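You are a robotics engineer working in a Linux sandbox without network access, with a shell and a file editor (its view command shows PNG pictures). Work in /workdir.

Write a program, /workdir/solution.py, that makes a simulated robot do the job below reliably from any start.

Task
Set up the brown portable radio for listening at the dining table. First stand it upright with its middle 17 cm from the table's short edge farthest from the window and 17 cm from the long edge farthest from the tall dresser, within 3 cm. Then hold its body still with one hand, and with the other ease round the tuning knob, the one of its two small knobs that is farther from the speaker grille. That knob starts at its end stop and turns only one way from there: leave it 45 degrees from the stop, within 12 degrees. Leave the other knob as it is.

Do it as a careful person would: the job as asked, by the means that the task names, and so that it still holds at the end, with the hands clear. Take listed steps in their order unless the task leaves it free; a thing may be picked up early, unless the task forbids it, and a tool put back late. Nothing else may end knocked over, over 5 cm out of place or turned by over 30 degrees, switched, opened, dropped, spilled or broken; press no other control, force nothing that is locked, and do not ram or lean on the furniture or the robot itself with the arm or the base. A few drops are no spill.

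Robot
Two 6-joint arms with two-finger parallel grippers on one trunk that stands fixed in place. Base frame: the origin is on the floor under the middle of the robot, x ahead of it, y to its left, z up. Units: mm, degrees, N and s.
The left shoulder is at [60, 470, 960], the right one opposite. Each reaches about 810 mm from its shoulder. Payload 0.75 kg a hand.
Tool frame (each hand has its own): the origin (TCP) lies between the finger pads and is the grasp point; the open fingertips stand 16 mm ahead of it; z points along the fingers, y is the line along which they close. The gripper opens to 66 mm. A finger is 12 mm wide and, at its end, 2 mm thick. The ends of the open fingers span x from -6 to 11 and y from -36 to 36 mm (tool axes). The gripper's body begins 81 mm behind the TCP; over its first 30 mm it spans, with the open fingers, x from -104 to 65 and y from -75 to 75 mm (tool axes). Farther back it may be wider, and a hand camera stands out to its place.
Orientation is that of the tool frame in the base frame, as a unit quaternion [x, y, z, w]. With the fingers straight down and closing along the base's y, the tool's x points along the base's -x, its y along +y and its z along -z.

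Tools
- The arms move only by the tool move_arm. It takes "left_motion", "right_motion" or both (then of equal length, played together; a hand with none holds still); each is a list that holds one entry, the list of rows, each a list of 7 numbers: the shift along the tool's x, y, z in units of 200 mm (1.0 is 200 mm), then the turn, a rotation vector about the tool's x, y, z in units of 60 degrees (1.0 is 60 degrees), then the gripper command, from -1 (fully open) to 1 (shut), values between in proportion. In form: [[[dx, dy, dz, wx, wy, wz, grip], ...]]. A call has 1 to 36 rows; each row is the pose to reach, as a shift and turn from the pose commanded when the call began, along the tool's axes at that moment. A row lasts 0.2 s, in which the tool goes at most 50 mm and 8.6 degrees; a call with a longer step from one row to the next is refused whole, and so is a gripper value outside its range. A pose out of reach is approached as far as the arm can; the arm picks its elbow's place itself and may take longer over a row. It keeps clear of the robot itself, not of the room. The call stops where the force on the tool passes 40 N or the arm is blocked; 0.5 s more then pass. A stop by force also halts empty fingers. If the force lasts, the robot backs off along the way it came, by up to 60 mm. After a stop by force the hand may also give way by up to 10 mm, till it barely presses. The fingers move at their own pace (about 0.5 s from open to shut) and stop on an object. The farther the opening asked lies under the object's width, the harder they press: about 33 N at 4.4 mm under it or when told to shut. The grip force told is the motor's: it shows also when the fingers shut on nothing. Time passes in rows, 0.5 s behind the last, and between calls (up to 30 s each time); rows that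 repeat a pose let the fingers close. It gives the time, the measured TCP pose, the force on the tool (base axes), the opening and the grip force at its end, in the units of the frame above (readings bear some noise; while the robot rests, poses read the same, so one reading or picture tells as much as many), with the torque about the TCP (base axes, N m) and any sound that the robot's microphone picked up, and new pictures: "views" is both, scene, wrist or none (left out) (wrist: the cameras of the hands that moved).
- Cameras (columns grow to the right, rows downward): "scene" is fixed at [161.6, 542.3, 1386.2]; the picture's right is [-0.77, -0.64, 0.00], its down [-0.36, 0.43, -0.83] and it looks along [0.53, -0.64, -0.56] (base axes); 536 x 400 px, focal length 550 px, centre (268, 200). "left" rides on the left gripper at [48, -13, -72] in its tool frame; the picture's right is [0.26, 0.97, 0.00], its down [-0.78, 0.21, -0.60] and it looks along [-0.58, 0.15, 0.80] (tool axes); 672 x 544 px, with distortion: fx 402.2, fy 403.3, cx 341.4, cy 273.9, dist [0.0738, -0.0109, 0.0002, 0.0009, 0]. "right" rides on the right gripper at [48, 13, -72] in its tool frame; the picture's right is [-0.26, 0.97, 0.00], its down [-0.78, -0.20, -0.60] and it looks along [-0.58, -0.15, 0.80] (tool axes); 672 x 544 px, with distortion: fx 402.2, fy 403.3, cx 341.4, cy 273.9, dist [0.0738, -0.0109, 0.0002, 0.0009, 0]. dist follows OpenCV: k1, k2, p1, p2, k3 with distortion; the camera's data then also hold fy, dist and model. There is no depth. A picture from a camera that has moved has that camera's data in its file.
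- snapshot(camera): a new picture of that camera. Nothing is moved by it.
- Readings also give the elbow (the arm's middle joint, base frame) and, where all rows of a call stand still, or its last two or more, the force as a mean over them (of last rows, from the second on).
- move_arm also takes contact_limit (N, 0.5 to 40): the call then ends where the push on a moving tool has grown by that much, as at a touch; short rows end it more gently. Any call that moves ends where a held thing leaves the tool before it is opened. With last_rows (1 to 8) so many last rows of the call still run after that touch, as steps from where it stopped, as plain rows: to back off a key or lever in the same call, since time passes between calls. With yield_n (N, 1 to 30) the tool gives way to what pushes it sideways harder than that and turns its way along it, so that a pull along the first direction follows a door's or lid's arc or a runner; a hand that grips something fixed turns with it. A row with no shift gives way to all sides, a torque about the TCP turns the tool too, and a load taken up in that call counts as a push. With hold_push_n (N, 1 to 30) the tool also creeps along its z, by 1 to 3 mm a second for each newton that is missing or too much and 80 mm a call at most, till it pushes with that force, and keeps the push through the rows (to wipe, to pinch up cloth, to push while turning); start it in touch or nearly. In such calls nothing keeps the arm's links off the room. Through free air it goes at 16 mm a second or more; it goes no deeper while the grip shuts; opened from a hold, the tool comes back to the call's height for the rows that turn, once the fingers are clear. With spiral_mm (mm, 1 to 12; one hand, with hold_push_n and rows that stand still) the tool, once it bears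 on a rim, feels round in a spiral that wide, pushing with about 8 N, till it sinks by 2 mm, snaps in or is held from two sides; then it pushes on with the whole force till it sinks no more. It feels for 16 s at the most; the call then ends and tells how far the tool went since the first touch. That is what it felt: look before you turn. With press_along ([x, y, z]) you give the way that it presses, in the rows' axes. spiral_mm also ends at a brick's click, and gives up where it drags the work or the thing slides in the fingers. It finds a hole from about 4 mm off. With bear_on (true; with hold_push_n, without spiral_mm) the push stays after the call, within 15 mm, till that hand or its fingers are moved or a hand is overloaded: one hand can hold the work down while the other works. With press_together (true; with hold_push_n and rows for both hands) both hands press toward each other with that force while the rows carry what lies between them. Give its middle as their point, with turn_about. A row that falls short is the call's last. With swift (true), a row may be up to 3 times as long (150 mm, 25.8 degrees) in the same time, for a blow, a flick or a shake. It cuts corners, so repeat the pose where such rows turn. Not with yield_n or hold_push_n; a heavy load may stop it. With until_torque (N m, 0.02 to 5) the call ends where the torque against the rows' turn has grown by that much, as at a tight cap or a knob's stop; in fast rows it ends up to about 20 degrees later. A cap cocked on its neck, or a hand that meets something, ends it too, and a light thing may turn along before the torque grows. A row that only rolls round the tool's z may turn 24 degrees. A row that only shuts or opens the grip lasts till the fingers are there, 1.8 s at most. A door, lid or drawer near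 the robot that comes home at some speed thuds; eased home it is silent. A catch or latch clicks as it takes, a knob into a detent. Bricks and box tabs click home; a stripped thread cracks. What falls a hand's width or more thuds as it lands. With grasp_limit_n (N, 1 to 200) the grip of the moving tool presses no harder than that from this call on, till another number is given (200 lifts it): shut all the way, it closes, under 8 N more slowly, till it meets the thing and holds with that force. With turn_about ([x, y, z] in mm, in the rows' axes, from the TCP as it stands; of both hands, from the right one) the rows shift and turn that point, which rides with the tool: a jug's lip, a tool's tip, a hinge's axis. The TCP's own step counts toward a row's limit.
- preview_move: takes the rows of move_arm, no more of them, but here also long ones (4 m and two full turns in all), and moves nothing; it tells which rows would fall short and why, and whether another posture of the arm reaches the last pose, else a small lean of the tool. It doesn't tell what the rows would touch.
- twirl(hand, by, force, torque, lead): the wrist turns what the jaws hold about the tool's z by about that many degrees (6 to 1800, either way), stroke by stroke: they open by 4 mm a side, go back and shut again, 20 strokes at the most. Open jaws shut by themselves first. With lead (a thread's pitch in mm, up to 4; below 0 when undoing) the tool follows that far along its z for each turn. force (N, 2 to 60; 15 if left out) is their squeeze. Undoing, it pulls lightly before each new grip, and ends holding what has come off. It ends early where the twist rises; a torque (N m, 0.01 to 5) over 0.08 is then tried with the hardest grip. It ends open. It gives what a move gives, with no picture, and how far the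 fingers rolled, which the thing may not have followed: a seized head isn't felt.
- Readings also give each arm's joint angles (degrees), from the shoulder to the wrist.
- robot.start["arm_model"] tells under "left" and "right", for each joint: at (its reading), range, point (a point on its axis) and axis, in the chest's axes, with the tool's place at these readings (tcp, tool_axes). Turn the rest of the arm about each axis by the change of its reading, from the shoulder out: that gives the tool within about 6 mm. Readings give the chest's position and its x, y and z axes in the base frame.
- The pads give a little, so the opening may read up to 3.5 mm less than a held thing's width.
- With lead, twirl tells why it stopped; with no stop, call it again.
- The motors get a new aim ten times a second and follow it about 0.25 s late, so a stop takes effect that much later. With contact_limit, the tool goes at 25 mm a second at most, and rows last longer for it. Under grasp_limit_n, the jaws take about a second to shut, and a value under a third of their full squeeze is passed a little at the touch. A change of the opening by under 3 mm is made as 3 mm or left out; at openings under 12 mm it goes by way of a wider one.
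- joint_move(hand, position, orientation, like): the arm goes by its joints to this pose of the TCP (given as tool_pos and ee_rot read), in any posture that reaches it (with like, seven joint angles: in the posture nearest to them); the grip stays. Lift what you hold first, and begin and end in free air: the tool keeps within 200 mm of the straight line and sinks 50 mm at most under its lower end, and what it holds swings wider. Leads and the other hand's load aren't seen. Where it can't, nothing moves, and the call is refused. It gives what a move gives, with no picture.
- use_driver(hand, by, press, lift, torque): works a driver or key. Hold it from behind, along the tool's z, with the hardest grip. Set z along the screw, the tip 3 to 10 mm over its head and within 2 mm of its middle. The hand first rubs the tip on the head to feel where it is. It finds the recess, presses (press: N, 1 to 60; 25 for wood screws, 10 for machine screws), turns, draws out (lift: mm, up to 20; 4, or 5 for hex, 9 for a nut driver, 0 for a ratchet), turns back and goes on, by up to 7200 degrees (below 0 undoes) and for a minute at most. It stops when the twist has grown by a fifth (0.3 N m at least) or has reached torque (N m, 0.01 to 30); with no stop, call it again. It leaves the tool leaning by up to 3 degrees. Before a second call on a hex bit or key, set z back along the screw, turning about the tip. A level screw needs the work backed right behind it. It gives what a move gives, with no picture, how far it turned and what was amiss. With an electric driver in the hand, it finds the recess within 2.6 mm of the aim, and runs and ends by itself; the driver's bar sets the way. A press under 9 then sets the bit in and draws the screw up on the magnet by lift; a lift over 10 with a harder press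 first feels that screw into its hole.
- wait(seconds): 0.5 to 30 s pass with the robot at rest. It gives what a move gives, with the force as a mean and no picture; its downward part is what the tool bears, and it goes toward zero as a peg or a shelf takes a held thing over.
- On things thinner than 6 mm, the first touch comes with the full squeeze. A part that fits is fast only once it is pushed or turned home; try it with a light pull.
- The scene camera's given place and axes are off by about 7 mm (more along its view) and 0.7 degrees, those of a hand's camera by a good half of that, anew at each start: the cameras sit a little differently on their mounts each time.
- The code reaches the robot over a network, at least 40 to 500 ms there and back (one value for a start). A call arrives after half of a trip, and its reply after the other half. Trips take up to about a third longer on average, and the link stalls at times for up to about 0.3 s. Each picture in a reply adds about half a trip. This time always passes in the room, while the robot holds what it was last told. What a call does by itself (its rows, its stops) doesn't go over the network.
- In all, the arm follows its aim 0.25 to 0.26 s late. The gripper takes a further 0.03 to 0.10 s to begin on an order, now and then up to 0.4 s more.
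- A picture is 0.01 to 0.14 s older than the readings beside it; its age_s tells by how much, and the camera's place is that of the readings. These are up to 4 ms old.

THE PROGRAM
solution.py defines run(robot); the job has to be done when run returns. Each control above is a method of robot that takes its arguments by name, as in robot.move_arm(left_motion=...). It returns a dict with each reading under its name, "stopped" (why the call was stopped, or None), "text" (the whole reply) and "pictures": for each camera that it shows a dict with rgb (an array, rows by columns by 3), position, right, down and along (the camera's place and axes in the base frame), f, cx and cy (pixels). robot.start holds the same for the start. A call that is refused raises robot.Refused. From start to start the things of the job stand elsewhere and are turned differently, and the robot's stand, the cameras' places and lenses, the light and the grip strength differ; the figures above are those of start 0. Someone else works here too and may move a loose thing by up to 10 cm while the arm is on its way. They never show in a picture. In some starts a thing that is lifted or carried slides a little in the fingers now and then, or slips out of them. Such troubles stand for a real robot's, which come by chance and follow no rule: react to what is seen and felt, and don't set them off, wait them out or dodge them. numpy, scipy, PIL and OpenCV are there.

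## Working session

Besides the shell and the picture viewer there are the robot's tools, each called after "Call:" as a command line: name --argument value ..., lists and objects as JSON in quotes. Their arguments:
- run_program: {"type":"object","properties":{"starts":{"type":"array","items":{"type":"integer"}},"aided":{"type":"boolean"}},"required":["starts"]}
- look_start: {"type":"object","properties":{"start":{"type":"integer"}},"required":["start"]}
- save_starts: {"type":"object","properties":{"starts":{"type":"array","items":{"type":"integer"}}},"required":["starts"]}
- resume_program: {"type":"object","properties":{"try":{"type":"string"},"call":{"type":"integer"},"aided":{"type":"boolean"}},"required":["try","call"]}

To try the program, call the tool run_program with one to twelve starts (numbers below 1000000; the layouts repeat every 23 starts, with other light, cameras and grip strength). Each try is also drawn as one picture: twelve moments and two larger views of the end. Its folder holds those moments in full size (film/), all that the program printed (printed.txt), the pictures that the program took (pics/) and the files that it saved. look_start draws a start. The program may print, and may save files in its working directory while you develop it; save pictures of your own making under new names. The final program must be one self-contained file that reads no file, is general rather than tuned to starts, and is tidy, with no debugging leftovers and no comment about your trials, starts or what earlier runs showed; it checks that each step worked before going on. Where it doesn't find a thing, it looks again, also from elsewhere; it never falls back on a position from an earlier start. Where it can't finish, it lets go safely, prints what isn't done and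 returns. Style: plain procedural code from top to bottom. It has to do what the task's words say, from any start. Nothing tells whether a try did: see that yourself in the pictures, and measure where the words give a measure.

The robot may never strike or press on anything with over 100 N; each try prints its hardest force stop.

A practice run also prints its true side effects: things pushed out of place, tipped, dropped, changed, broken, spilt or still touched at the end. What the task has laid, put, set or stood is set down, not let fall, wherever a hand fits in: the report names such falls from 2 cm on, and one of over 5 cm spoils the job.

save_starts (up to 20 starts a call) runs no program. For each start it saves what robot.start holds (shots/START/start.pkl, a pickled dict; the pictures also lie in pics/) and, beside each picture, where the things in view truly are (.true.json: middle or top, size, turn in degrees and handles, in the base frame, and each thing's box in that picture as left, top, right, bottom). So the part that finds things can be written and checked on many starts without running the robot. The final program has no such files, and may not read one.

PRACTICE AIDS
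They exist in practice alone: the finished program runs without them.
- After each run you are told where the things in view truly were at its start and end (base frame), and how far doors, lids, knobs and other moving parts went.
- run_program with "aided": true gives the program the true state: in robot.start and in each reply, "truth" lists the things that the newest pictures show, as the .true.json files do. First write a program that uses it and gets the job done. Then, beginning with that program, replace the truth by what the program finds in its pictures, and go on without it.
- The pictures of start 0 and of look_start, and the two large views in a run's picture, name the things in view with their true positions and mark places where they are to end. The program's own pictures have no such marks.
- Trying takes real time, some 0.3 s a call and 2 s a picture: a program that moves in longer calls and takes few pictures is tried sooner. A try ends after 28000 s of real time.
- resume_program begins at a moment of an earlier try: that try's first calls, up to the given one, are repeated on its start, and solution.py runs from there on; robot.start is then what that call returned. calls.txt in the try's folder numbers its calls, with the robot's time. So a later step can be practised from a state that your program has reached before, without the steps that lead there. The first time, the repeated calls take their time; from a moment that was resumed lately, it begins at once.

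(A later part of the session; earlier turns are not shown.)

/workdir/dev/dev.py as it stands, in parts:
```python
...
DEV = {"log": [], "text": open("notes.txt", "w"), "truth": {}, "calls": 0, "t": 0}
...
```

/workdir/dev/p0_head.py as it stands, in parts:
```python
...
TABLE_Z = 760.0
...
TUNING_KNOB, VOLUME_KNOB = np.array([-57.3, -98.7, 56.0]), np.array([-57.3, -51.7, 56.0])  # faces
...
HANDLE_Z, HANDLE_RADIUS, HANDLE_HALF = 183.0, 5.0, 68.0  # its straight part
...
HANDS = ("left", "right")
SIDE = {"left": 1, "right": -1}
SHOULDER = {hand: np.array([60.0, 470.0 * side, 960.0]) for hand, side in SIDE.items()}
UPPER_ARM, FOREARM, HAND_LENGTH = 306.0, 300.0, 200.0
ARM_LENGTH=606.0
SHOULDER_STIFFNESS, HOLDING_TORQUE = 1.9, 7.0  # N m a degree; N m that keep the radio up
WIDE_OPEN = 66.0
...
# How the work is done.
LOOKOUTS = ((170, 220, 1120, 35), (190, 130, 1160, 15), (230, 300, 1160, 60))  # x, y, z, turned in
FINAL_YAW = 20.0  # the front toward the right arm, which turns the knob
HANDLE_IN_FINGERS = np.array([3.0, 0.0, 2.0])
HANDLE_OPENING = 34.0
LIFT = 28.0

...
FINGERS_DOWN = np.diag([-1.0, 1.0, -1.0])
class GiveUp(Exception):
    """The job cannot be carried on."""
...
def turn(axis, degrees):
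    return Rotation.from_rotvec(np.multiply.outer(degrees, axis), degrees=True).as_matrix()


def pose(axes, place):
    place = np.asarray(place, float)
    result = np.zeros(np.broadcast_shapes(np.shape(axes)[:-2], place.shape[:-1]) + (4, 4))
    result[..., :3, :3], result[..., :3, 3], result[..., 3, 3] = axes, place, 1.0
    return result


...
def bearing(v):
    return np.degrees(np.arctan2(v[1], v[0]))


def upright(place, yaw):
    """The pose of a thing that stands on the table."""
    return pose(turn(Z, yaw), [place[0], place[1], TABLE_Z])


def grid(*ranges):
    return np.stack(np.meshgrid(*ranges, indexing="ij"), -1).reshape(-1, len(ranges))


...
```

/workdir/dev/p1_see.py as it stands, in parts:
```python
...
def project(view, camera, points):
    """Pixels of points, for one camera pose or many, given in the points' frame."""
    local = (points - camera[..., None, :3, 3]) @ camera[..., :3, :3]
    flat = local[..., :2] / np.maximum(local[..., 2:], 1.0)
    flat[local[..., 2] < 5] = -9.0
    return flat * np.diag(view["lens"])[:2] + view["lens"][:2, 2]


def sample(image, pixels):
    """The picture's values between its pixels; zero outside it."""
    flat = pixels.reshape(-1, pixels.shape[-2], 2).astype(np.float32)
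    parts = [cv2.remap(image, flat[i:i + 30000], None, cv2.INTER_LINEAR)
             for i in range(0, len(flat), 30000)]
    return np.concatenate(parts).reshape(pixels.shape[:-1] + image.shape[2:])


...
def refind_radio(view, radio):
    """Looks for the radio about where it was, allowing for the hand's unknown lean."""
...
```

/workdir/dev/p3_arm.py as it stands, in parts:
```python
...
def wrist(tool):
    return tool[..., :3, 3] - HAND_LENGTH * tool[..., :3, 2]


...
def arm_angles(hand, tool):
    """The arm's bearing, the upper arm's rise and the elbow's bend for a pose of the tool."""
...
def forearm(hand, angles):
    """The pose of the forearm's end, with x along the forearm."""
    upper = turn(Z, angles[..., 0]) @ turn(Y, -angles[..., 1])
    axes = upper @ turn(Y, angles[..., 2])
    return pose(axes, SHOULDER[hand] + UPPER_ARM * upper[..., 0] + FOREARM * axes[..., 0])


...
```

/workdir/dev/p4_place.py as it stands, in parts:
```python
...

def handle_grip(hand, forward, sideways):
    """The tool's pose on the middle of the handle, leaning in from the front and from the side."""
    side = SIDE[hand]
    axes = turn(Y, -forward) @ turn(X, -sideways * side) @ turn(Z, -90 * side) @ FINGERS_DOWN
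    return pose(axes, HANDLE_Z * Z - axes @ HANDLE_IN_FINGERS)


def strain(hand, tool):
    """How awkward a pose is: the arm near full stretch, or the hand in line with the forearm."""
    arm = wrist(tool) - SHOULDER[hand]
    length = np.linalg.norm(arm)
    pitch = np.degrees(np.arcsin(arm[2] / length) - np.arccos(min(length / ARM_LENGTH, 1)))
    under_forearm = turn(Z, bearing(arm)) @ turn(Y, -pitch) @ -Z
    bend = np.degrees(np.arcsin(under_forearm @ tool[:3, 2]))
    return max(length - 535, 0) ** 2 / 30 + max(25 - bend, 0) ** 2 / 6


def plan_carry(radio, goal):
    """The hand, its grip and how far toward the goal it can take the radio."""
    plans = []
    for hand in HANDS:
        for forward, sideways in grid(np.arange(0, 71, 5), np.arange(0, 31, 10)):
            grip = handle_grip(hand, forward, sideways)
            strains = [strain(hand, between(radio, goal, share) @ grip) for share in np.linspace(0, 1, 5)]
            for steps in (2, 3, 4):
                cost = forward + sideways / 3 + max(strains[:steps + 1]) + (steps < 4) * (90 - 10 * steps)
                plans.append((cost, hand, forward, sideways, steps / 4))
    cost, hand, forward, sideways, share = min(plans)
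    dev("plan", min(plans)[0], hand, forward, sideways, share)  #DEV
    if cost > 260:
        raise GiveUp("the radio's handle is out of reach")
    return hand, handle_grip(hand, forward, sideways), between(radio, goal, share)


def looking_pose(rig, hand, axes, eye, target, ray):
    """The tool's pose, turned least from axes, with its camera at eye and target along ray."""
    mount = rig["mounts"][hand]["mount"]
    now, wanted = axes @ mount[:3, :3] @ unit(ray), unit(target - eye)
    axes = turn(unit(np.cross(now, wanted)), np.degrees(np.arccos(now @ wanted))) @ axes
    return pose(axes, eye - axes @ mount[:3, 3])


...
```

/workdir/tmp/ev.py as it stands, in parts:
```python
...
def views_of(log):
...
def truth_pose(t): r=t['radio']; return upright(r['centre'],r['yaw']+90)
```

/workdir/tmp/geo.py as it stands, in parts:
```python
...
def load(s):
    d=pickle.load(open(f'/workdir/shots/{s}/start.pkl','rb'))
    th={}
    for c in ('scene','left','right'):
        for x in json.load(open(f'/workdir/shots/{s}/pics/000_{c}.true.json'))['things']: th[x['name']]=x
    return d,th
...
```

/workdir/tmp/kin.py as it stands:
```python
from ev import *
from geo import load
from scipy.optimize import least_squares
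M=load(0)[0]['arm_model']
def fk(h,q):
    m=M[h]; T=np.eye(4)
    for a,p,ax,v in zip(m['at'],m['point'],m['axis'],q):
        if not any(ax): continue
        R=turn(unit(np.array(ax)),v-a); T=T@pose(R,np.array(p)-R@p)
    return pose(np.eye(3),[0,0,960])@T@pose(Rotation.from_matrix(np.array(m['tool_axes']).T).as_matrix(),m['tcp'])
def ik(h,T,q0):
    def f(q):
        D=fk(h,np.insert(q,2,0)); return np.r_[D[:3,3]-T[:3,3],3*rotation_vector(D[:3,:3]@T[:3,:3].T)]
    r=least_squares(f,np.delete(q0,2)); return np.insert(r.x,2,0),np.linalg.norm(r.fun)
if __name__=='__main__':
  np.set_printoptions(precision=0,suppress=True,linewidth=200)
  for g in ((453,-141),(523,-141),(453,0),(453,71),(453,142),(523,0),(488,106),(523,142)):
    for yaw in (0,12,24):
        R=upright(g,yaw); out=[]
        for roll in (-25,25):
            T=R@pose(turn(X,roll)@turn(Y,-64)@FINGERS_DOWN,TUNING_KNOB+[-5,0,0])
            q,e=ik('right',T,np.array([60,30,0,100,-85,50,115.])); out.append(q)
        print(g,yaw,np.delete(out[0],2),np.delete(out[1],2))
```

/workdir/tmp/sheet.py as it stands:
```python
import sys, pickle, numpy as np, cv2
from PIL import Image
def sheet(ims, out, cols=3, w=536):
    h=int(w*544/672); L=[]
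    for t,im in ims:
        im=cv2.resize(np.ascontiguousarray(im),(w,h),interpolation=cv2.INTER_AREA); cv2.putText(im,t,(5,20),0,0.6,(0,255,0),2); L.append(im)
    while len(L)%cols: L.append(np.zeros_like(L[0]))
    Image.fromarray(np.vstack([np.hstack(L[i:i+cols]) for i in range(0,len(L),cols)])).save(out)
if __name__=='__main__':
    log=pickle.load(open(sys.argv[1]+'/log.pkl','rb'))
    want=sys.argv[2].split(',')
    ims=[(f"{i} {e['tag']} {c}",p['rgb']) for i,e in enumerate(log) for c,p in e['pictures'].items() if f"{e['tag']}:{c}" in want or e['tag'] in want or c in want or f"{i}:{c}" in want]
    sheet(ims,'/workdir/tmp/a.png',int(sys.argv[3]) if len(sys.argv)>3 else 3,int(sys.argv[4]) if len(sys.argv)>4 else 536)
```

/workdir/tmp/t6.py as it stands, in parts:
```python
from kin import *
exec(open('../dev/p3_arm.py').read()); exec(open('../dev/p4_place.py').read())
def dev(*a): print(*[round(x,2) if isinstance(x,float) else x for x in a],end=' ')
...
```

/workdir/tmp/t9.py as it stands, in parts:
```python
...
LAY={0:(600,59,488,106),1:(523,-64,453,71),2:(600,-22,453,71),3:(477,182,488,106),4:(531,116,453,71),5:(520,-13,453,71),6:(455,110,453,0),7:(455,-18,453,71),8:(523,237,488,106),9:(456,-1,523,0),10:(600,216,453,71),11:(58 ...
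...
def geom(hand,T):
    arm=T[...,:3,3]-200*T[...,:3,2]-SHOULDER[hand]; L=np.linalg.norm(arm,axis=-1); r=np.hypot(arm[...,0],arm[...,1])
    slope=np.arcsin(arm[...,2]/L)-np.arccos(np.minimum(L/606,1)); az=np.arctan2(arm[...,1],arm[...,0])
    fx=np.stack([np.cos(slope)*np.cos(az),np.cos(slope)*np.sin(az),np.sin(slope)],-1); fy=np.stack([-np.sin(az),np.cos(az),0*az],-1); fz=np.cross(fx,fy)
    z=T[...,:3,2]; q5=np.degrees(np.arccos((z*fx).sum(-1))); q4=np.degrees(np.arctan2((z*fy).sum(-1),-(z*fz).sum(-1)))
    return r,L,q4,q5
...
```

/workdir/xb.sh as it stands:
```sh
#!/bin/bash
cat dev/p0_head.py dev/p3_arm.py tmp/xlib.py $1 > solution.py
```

```bash
cd /workdir && python3 - <<'EOF'
p='dev/p0_head.py'; s=open(p).read()
s=s.replace("\nARM_LENGTH=606.0","")
s=s.replace("SHOULDER_STIFFNESS, HOLDING_TORQUE = 1.9, 7.0  # N m a degree; N m that keep the radio up","SHOULDER_STIFFNESS = 2.3  # N m a degree\nHOLDING_TORQUE = 7.0  # N m: the shoulder neither sinks under the radio nor trips the force stop")
s=s.replace("LOOKOUTS = ((170, 220, 1120, 35), (190, 130, 1160, 15), (230, 300, 1160, 60))  # x, y, z, turned in\nFINAL_YAW = 20.0  # the front toward the right arm, which turns the knob",
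"# The left hand's x, y and z, and how far it is turned inward and raised; the right one mirrors it.\nLOOKOUTS = ((160, 220, 1150, 53, 16), (190, 140, 1170, 25, 20), (210, 300, 1170, 65, 10))\nFINAL_YAWS = np.arange(0, 56, 2.5)  # the front toward the right arm, which turns the knob")
s=s.replace("LIFT = 28.0","LIFT = 16.0")
s=s.replace('''    """The pose of a thing that stands on the table."""
    return pose(turn(Z, yaw), [place[0], place[1], TABLE_Z])''','''    """The pose of a thing that stands on the table, or the poses of many."""
    return pose(turn(Z, yaw), np.insert(np.asarray(place, float)[..., :2], 2, TABLE_Z, -1))''')
open(p,'w').write(s)

p='dev/p4_place.py'; s=open(p).read()
old=s[s.index("def handle_grip("):s.index("def looking_pose(")]
new='''def handle_grip(hand, forward, sideways):
    """The tool's pose on the middle of the handle, leaning in from the front and from the side."""
    side = SIDE[hand]
    axes = turn(Y, -forward) @ turn(X, -sideways * side) @ turn(Z, -90 * side) @ FINGERS_DOWN
    return pose(axes, HANDLE_Z * Z - axes @ HANDLE_IN_FINGERS)


def strain(hand, tools):
    """How awkward poses are: the arm near full stretch, the hand in line with the forearm, or
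    the forearm rolled far round."""
    angles = arm_angles(hand, tools)
    along, aside, up = np.moveaxis((tools[..., None, :3, 2] @ forearm(hand, angles)[..., :3, :3])[..., 0, :], -1, 0)
    bend, roll = np.degrees(np.arccos(along)), np.abs(np.degrees(np.arctan2(aside, -up)))
    return (np.maximum(58 - angles[..., 2], 0) ** 2 + np.maximum(27 - bend, 0) ** 2) / 4 + np.maximum(roll - 50, 0)


def swing_costs(starts, ends):
    """What it costs to carry the radio from each start to each end, by hand and grip.

    Under the radio's weight the shoulder cannot draw the arm in, so the wrist has to keep its
    distance from the shoulder: the radio comes nearer by turning round the wrist.
    """
    costs = []
    for hand in HANDS:
        tools = [poses[:, None] @ handle_grip(hand, *GRIP_LEANS.T) for poses in (starts, ends)]
        radii = [np.linalg.norm((wrist(t) - SHOULDER[hand])[..., :2], axis=-1) for t in tools]
        costs.append(np.maximum(strain(hand, tools[0])[:, None], strain(hand, tools[1]))
                     + 4 * np.abs(radii[0][:, None] - radii[1]) + np.abs(GRIP_LEANS) @ [0.5, 0.3])
    return np.stack(costs, 2)


def plan_carry(radio, goal):
    """The hand, its grip and where it sets the radio down: at the goal, or else on the way."""
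    ends = upright(goal[:3, 3], FINAL_YAWS)
    liking = 0.7 * np.abs(FINAL_YAWS - 22)
    costs = swing_costs(radio[None], ends)[0] + liking[:, None, None]
    if costs.min() > 110:
        ways = grid(np.arange(-20, 101, 20), np.arange(-100, 101, 20), np.arange(-20, 51, 10))
        ways = ways[np.abs(ways[:, 1]) < ways[:, 0] + 21]
        halts = upright(goal[:2, 3] + ways[:, :2], ways[:, 2])
        onward = (swing_costs(halts, ends).min((2, 3)) + liking).min(1)
        first = swing_costs(radio[None], halts)[0] + onward[:, None, None]
        if first.min() < costs.min():
            ends, costs = halts, first
    end, hand, grip = np.unravel_index(np.argmin(costs), costs.shape)
    dev("plan", costs.min(), HANDS[hand], GRIP_LEANS[grip], ends[end][:2, 3], bearing(ends[end][:3, 0]))  #DEV
    if costs.min() > 450:
        raise GiveUp("the radio's handle is out of reach")
    return HANDS[hand], handle_grip(HANDS[hand], *GRIP_LEANS[grip]), ends[end]


'''
s=s.replace(old,new); open(p,'w').write(s)
EOF
cat > tmp/t11.py <<'EOF'
from t9 import *
for f in ('p3_arm','p4_place'): exec(open(f'/workdir/dev/{f}.py').read())
GRIP_LEANS=grid(np.arange(0,61,5),np.arange(-10,36,5))
msg=[]
def dev(*a): msg.append(' '.join('%.0f'%x if isinstance(x,float) else str(x) for x in a[1:]))
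def joints(h,T):
    a=arm_angles(h,T); r,L,q4,q5=geom(h,T); best=None
    for q6 in (-90,0,90):
        q,e=ik(h,T,np.array([-a[0]*SIDE[h],90-a[1],0,a[2],-q4*SIDE[h],q5,q6]))
        if e<1 and q[5]>0: q[6]=(q[6]+180)%360-180; return np.delete(q,2)
if __name__=='__main__':
  for k,(x,y,gx,gy) in LAY.items():
    radio=upright((x,y),0); goal=upright((gx,gy),0)
    for hop in range(3):
        t=time.time(); h,g,end=plan_carry(radio,goal); print(k,msg[-1],joints(h,radio@g),joints(h,end@g),'%.1fs'%(time.time()-t)); radio=end
        if np.linalg.norm(end[:2,3]-goal[:2,3])<1: break
EOF
cd tmp && python3 t11.py
```

```text
Traceback (most recent call last):
  File "/workdir/tmp/t11.py", line 15, in <module>
    t=time.time(); h,g,end=plan_carry(radio,goal); print(k,msg[-1],joints(h,radio@g),joints(h,end@g),'%.1fs'%(time.time()-t)); radio=end
                           ~~~~~~~~~~^^^^^^^^^^^^
  File "<string>", line 86, in plan_carry
  File "<string>", line 77, in swing_costs
  File "<string>", line 62, in strain
  File "<string>", line 127, in forearm
  File "<string>", line 63, in turn
  File "scipy/spatial/transform/_rotation.pyx", line 1280, in scipy.spatial.transform._rotation.Rotation.from_rotvec
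ValueError: Expected `rot_vec` to have shape (3,) or (N, 3), got (1, 130, 3)
```

```bash
cd /workdir && python3 - <<'EOF'
p='dev/p0_head.py'; s=open(p).read()
s=s.replace('''    return Rotation.from_rotvec(np.multiply.outer(degrees, axis), degrees=True).as_matrix()''','''    vectors = np.multiply.outer(degrees, axis)
    return Rotation.from_rotvec(vectors.reshape(-1, 3), degrees=True).as_matrix().reshape(vectors.shape + (3,))''')
open(p,'w').write(s)
EOF
cd tmp && python3 t11.py
```

```text
0 60 left [55 15] [488. 106.] 45 [ 44.  40.  68. -51.  27. -17.] [ 58.  40.  68. -59.  76.  23.] 0.0s
1 47 right [50 -5] [453.  71.] 40 [ 54.  40.  66. -52.  58. -11.] [ 60.  40.  65. -39.  34. -43.] 0.0s
2 73 right [45 35] [453.  71.] 42 [ 38.  43.  62.  14.  21. -77.] [  45.   43.   62.   54.   43. -133.] 0.0s
3 23 left [ 0 35] [488. 106.] 38 [ 23.  23.  88.  37.  61. -84.] [ 37.  23.  88.  15.  37. -24.] 0.0s
4 17 left [25 10] [453.  71.] 22 [ 40.  32.  69. -10.  53. -48.] [ 53.  32.  70. -24.  64.  -9.] 0.0s
5 30 right [50 10] [453.  71.] 22 [ 54.  39.  67. -49.  43. -13.] [ 60.  39.  67. -38.  31. -32.] 0.0s
6 76 right [50 35] [513.  60.] -10 [ 60.  44.  63. -44.  22. -13.] [ 55.  44.  63. -50.  26.  -5.] 0.2s
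6 23 left [20 25] [453.   0.] 20 [ 38.  35.  66.  17.  51. -74.] [ 54.  35.  66. -13.  50. -15.] 0.0s
7 38 left [45 10] [453.  71.] 35 [ 61.  38.  67. -44.  49. -12.] [ 60.  38.  66. -48.  74.  14.] 0.0s
8 13 left [ 0 25] [488. 106.] 28 [ 18.  28.  75.  25.  70. -79.] [ 37.  28.  75.  13.  55. -31.] 0.0s
9 30 right [45  5] [523.   0.] 28 [ 61.  38.  67. -45.  54. -11.] [ 49.  38.  67. -19.  32. -59.] 0.0s
10 20 left [25 10] [453.  71.] 25 [ 26.  33.  68.  -2.  52. -65.] [ 53.  33.  68. -24.  65.  -6.] 0.0s
11 74 right [45 30] [488.  35.] 48 [ 43.  43.  60.  -7.  25. -55.] [  40.   44.   60.   51.   48. -136.] 0.0s
12 41 left [35 35] [453. -71.] 5 [ 43.  38.  67.  12.  28. -66.] [ 57.  38.  67. -17.  29. -28.] 0.0s
13 66 left [25 35] [453. -70.] 7 [ 39.  40.  62.  21.  40. -70.] [ 55.  40.  60.  -4.  37. -34.] 0.0s
14 15 left [ 0 20] [453.  71.] 15 [ 24.  32.  68.  19.  73. -71.] [ 42.  32.  68.  12.  64. -37.] 0.0s
15 86 left [60 10] [513. -61.] -20 [ 51.  43.  65. -65.  38.  -2.] [ 56.  44.  65. -58.  25. -16.] 0.1s
15 28 right [ 5 35] [ 453. -141.] 38 [ 38.  33.  70.  20.  46. -44.] [  27.   33.   70.   36.   81. -109.] 0.0s
16 34 left [50  0] [488. 106.] 25 [ 36.  38.  69. -46.  39. -26.] [ 56.  38.  68. -52.  73.   7.] 0.0s
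17 45 left [50  5] [523. 142.] 38 [ 54.  40.  65. -50.  48. -12.] [ 51.  40.  65. -52.  74.  11.] 0.0s
18 15 left [15 10] [488. 106.] 22 [ 26.  33.  65.   3.  64. -66.] [ 44.  33.  65. -10.  67. -22.] 0.0s
19 34 right [45 15] [453.  71.] 25 [ 69.  39.  66. -45.  50.  -5.] [ 57.  39.  66. -16.  30. -54.] 0.0s
20 16 left [25 10] [488. 106.] 22 [ 35.  31.  71.  -7.  52. -54.] [ 47.  31.  71. -22.  61. -14.] 0.0s
21 8 left [ 0 25] [453.  71.] 22 [ 24.  28.  76.  25.  68. -74.] [ 42.  28.  76.  13.  54. -31.] 0.0s
22 30 left [45  5] [453.  71.] 25 [ 45.  37.  69. -39.  43. -26.] [ 60.  36.  69. -47.  71.   8.] 0.0s
```

```bash
cd /workdir/tmp && cat > t12.py <<'EOF'
from ev import *
ims=[];faces=[]
for d in sorted(glob.glob('../runs/004_*')):
    V=views_of(pickle.load(open(d+'/log.pkl','rb')))
    print(d,[(v['tag'],v['cam']) for v in V])
    for v in [v for v in V if v['cam']!='scene' and v['tag'].startswith('k')][-1:]:
        fit=refind_radio(v,truth_pose(v['truth'])); print(fit['front'],fit['front_share'],fit['camera'][:3,3].round())
        im=np.clip(np.exp(v['light'])-15,0,255).astype(np.uint8); ims.append((d[-2:]+v['tag'],im))
        t=np.linspace(18,-18,181); P=TUNING_KNOB+np.stack([0*t[:,None]*t,t[None,:]+0*t[:,None],t[:,None]+0*t],-1)
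        f=sample(im,project(v,fit['camera'],P.reshape(-1,3)).reshape(181,181,2)); faces.append((d[-2:],f))
sheet(ims+faces,'a.png',6,300)
EOF
python3 t12.py
```

```text
../runs/004_start1 [('start', 'scene'), ('start', 'right'), ('start', 'left'), ('survey', 'scene'), ('survey', 'right'), ('survey', 'left'), ('pre0', 'left'), ('pre1', 'left'), ('pre2', 'left'), ('pre3', 'scene'), ('pre3', 'left'), ('k0', 'right'), ('k1', 'right'), ('k2', 'right'), ('k3', 'scene'), ('k3', 'right'), ('k4', 'right'), ('f', 'right'), ('f', 'left'), ('gap44', 'right'), ('gap44', 'left'), ('gap22', 'right'), ('gap22', 'left'), ('gap0', 'right'), ('gap0', 'left')]
40 0.7272727272727273 [-192. -100.   73.]
../runs/004_start15 [('start', 'scene'), ('start', 'right'), ('start', 'left'), ('survey', 'scene'), ('survey', 'right'), ('survey', 'left'), ('pre0', 'left'), ('pre1', 'left'), ('pre2', 'left'), ('pre3', 'scene'), ('pre3', 'left'), ('k0', 'right'), ('k1', 'right'), ('k2', 'right'), ('k3', 'scene'), ('k3', 'right'), ('k4', 'right'), ('f', 'right'), ('f', 'left'), ('gap44', 'right'), ('gap44', 'left'), ('gap22', 'right'), ('gap22', 'left'), ('gap0', 'right'), ('gap0', 'left')]
67 0.9571428571428572 [-209.  -89.   67.]
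../runs/004_start16 [('start', 'scene'), ('start', 'right'), ('start', 'left'), ('survey', 'scene'), ('survey', 'right'), ('survey', 'left'), ('pre0', 'left'), ('pre1', 'left'), ('pre2', 'left'), ('pre3', 'scene'), ('pre3', 'left'), ('k0', 'right'), ('k1', 'right'), ('k2', 'right'), ('k3', 'scene'), ('k3', 'right'), ('k4', 'right'), ('f', 'right'), ('f', 'left'), ('gap44', 'right'), ('gap44', 'left'), ('gap22', 'right'), ('gap22', 'left'), ('gap0', 'right'), ('gap0', 'left')]
62 0.9538461538461539 [-225.  -85.   64.]
../runs/004_start22 [('start', 'scene'), ('start', 'right'), ('start', 'left'), ('survey', 'scene'), ('survey', 'right'), ('survey', 'left'), ('pre0', 'left'), ('pre1', 'left'), ('pre2', 'left'), ('pre3', 'scene'), ('pre3', 'left'), ('k0', 'right'), ('k1', 'right'), ('k2', 'right'), ('k3', 'scene'), ('k3', 'right'), ('k4', 'right'), ('f', 'right'), ('f', 'left'), ('gap44', 'right'), ('gap44', 'left'), ('gap22', 'right'), ('gap22', 'left'), ('gap0', 'right'), ('gap0', 'left')]
38 0.8260869565217391 [-189. -108.   66.]
../runs/004_start4 [('start', 'scene'), ('start', 'right'), ('start', 'left'), ('survey', 'scene'), ('survey', 'right'), ('survey', 'left'), ('pre0', 'left'), ('pre1', 'left'), ('pre2', 'left'), ('pre3', 'scene'), ('pre3', 'left'), ('k0', 'right'), ('k1', 'right'), ('k2', 'right'), ('k3', 'scene'), ('k3', 'right'), ('k4', 'right'), ('f', 'right'), ('f', 'left'), ('gap44', 'right'), ('gap44', 'left'), ('gap22', 'right'), ('gap22', 'left'), ('gap0', 'right'), ('gap0', 'left')]
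46 0.7301587301587301 [-218.  -90.   68.]
../runs/004_start8 [('start', 'scene'), ('start', 'right'), ('start', 'left'), ('survey', 'scene'), ('survey', 'right'), ('survey', 'left'), ('pre0', 'left'), ('pre1', 'left'), ('pre2', 'left'), ('pre3', 'scene'), ('pre3', 'left'), ('k0', 'right'), ('k1', 'right'), ('k2', 'right'), ('k3', 'scene'), ('k3', 'right'), ('k4', 'right'), ('f', 'right'), ('f', 'left'), ('gap44', 'right'), ('gap44', 'left'), ('gap22', 'right'), ('gap22', 'left'), ('gap0', 'right'), ('gap0', 'left')]
67 0.9710144927536232 [-218.  -92.   67.]
```

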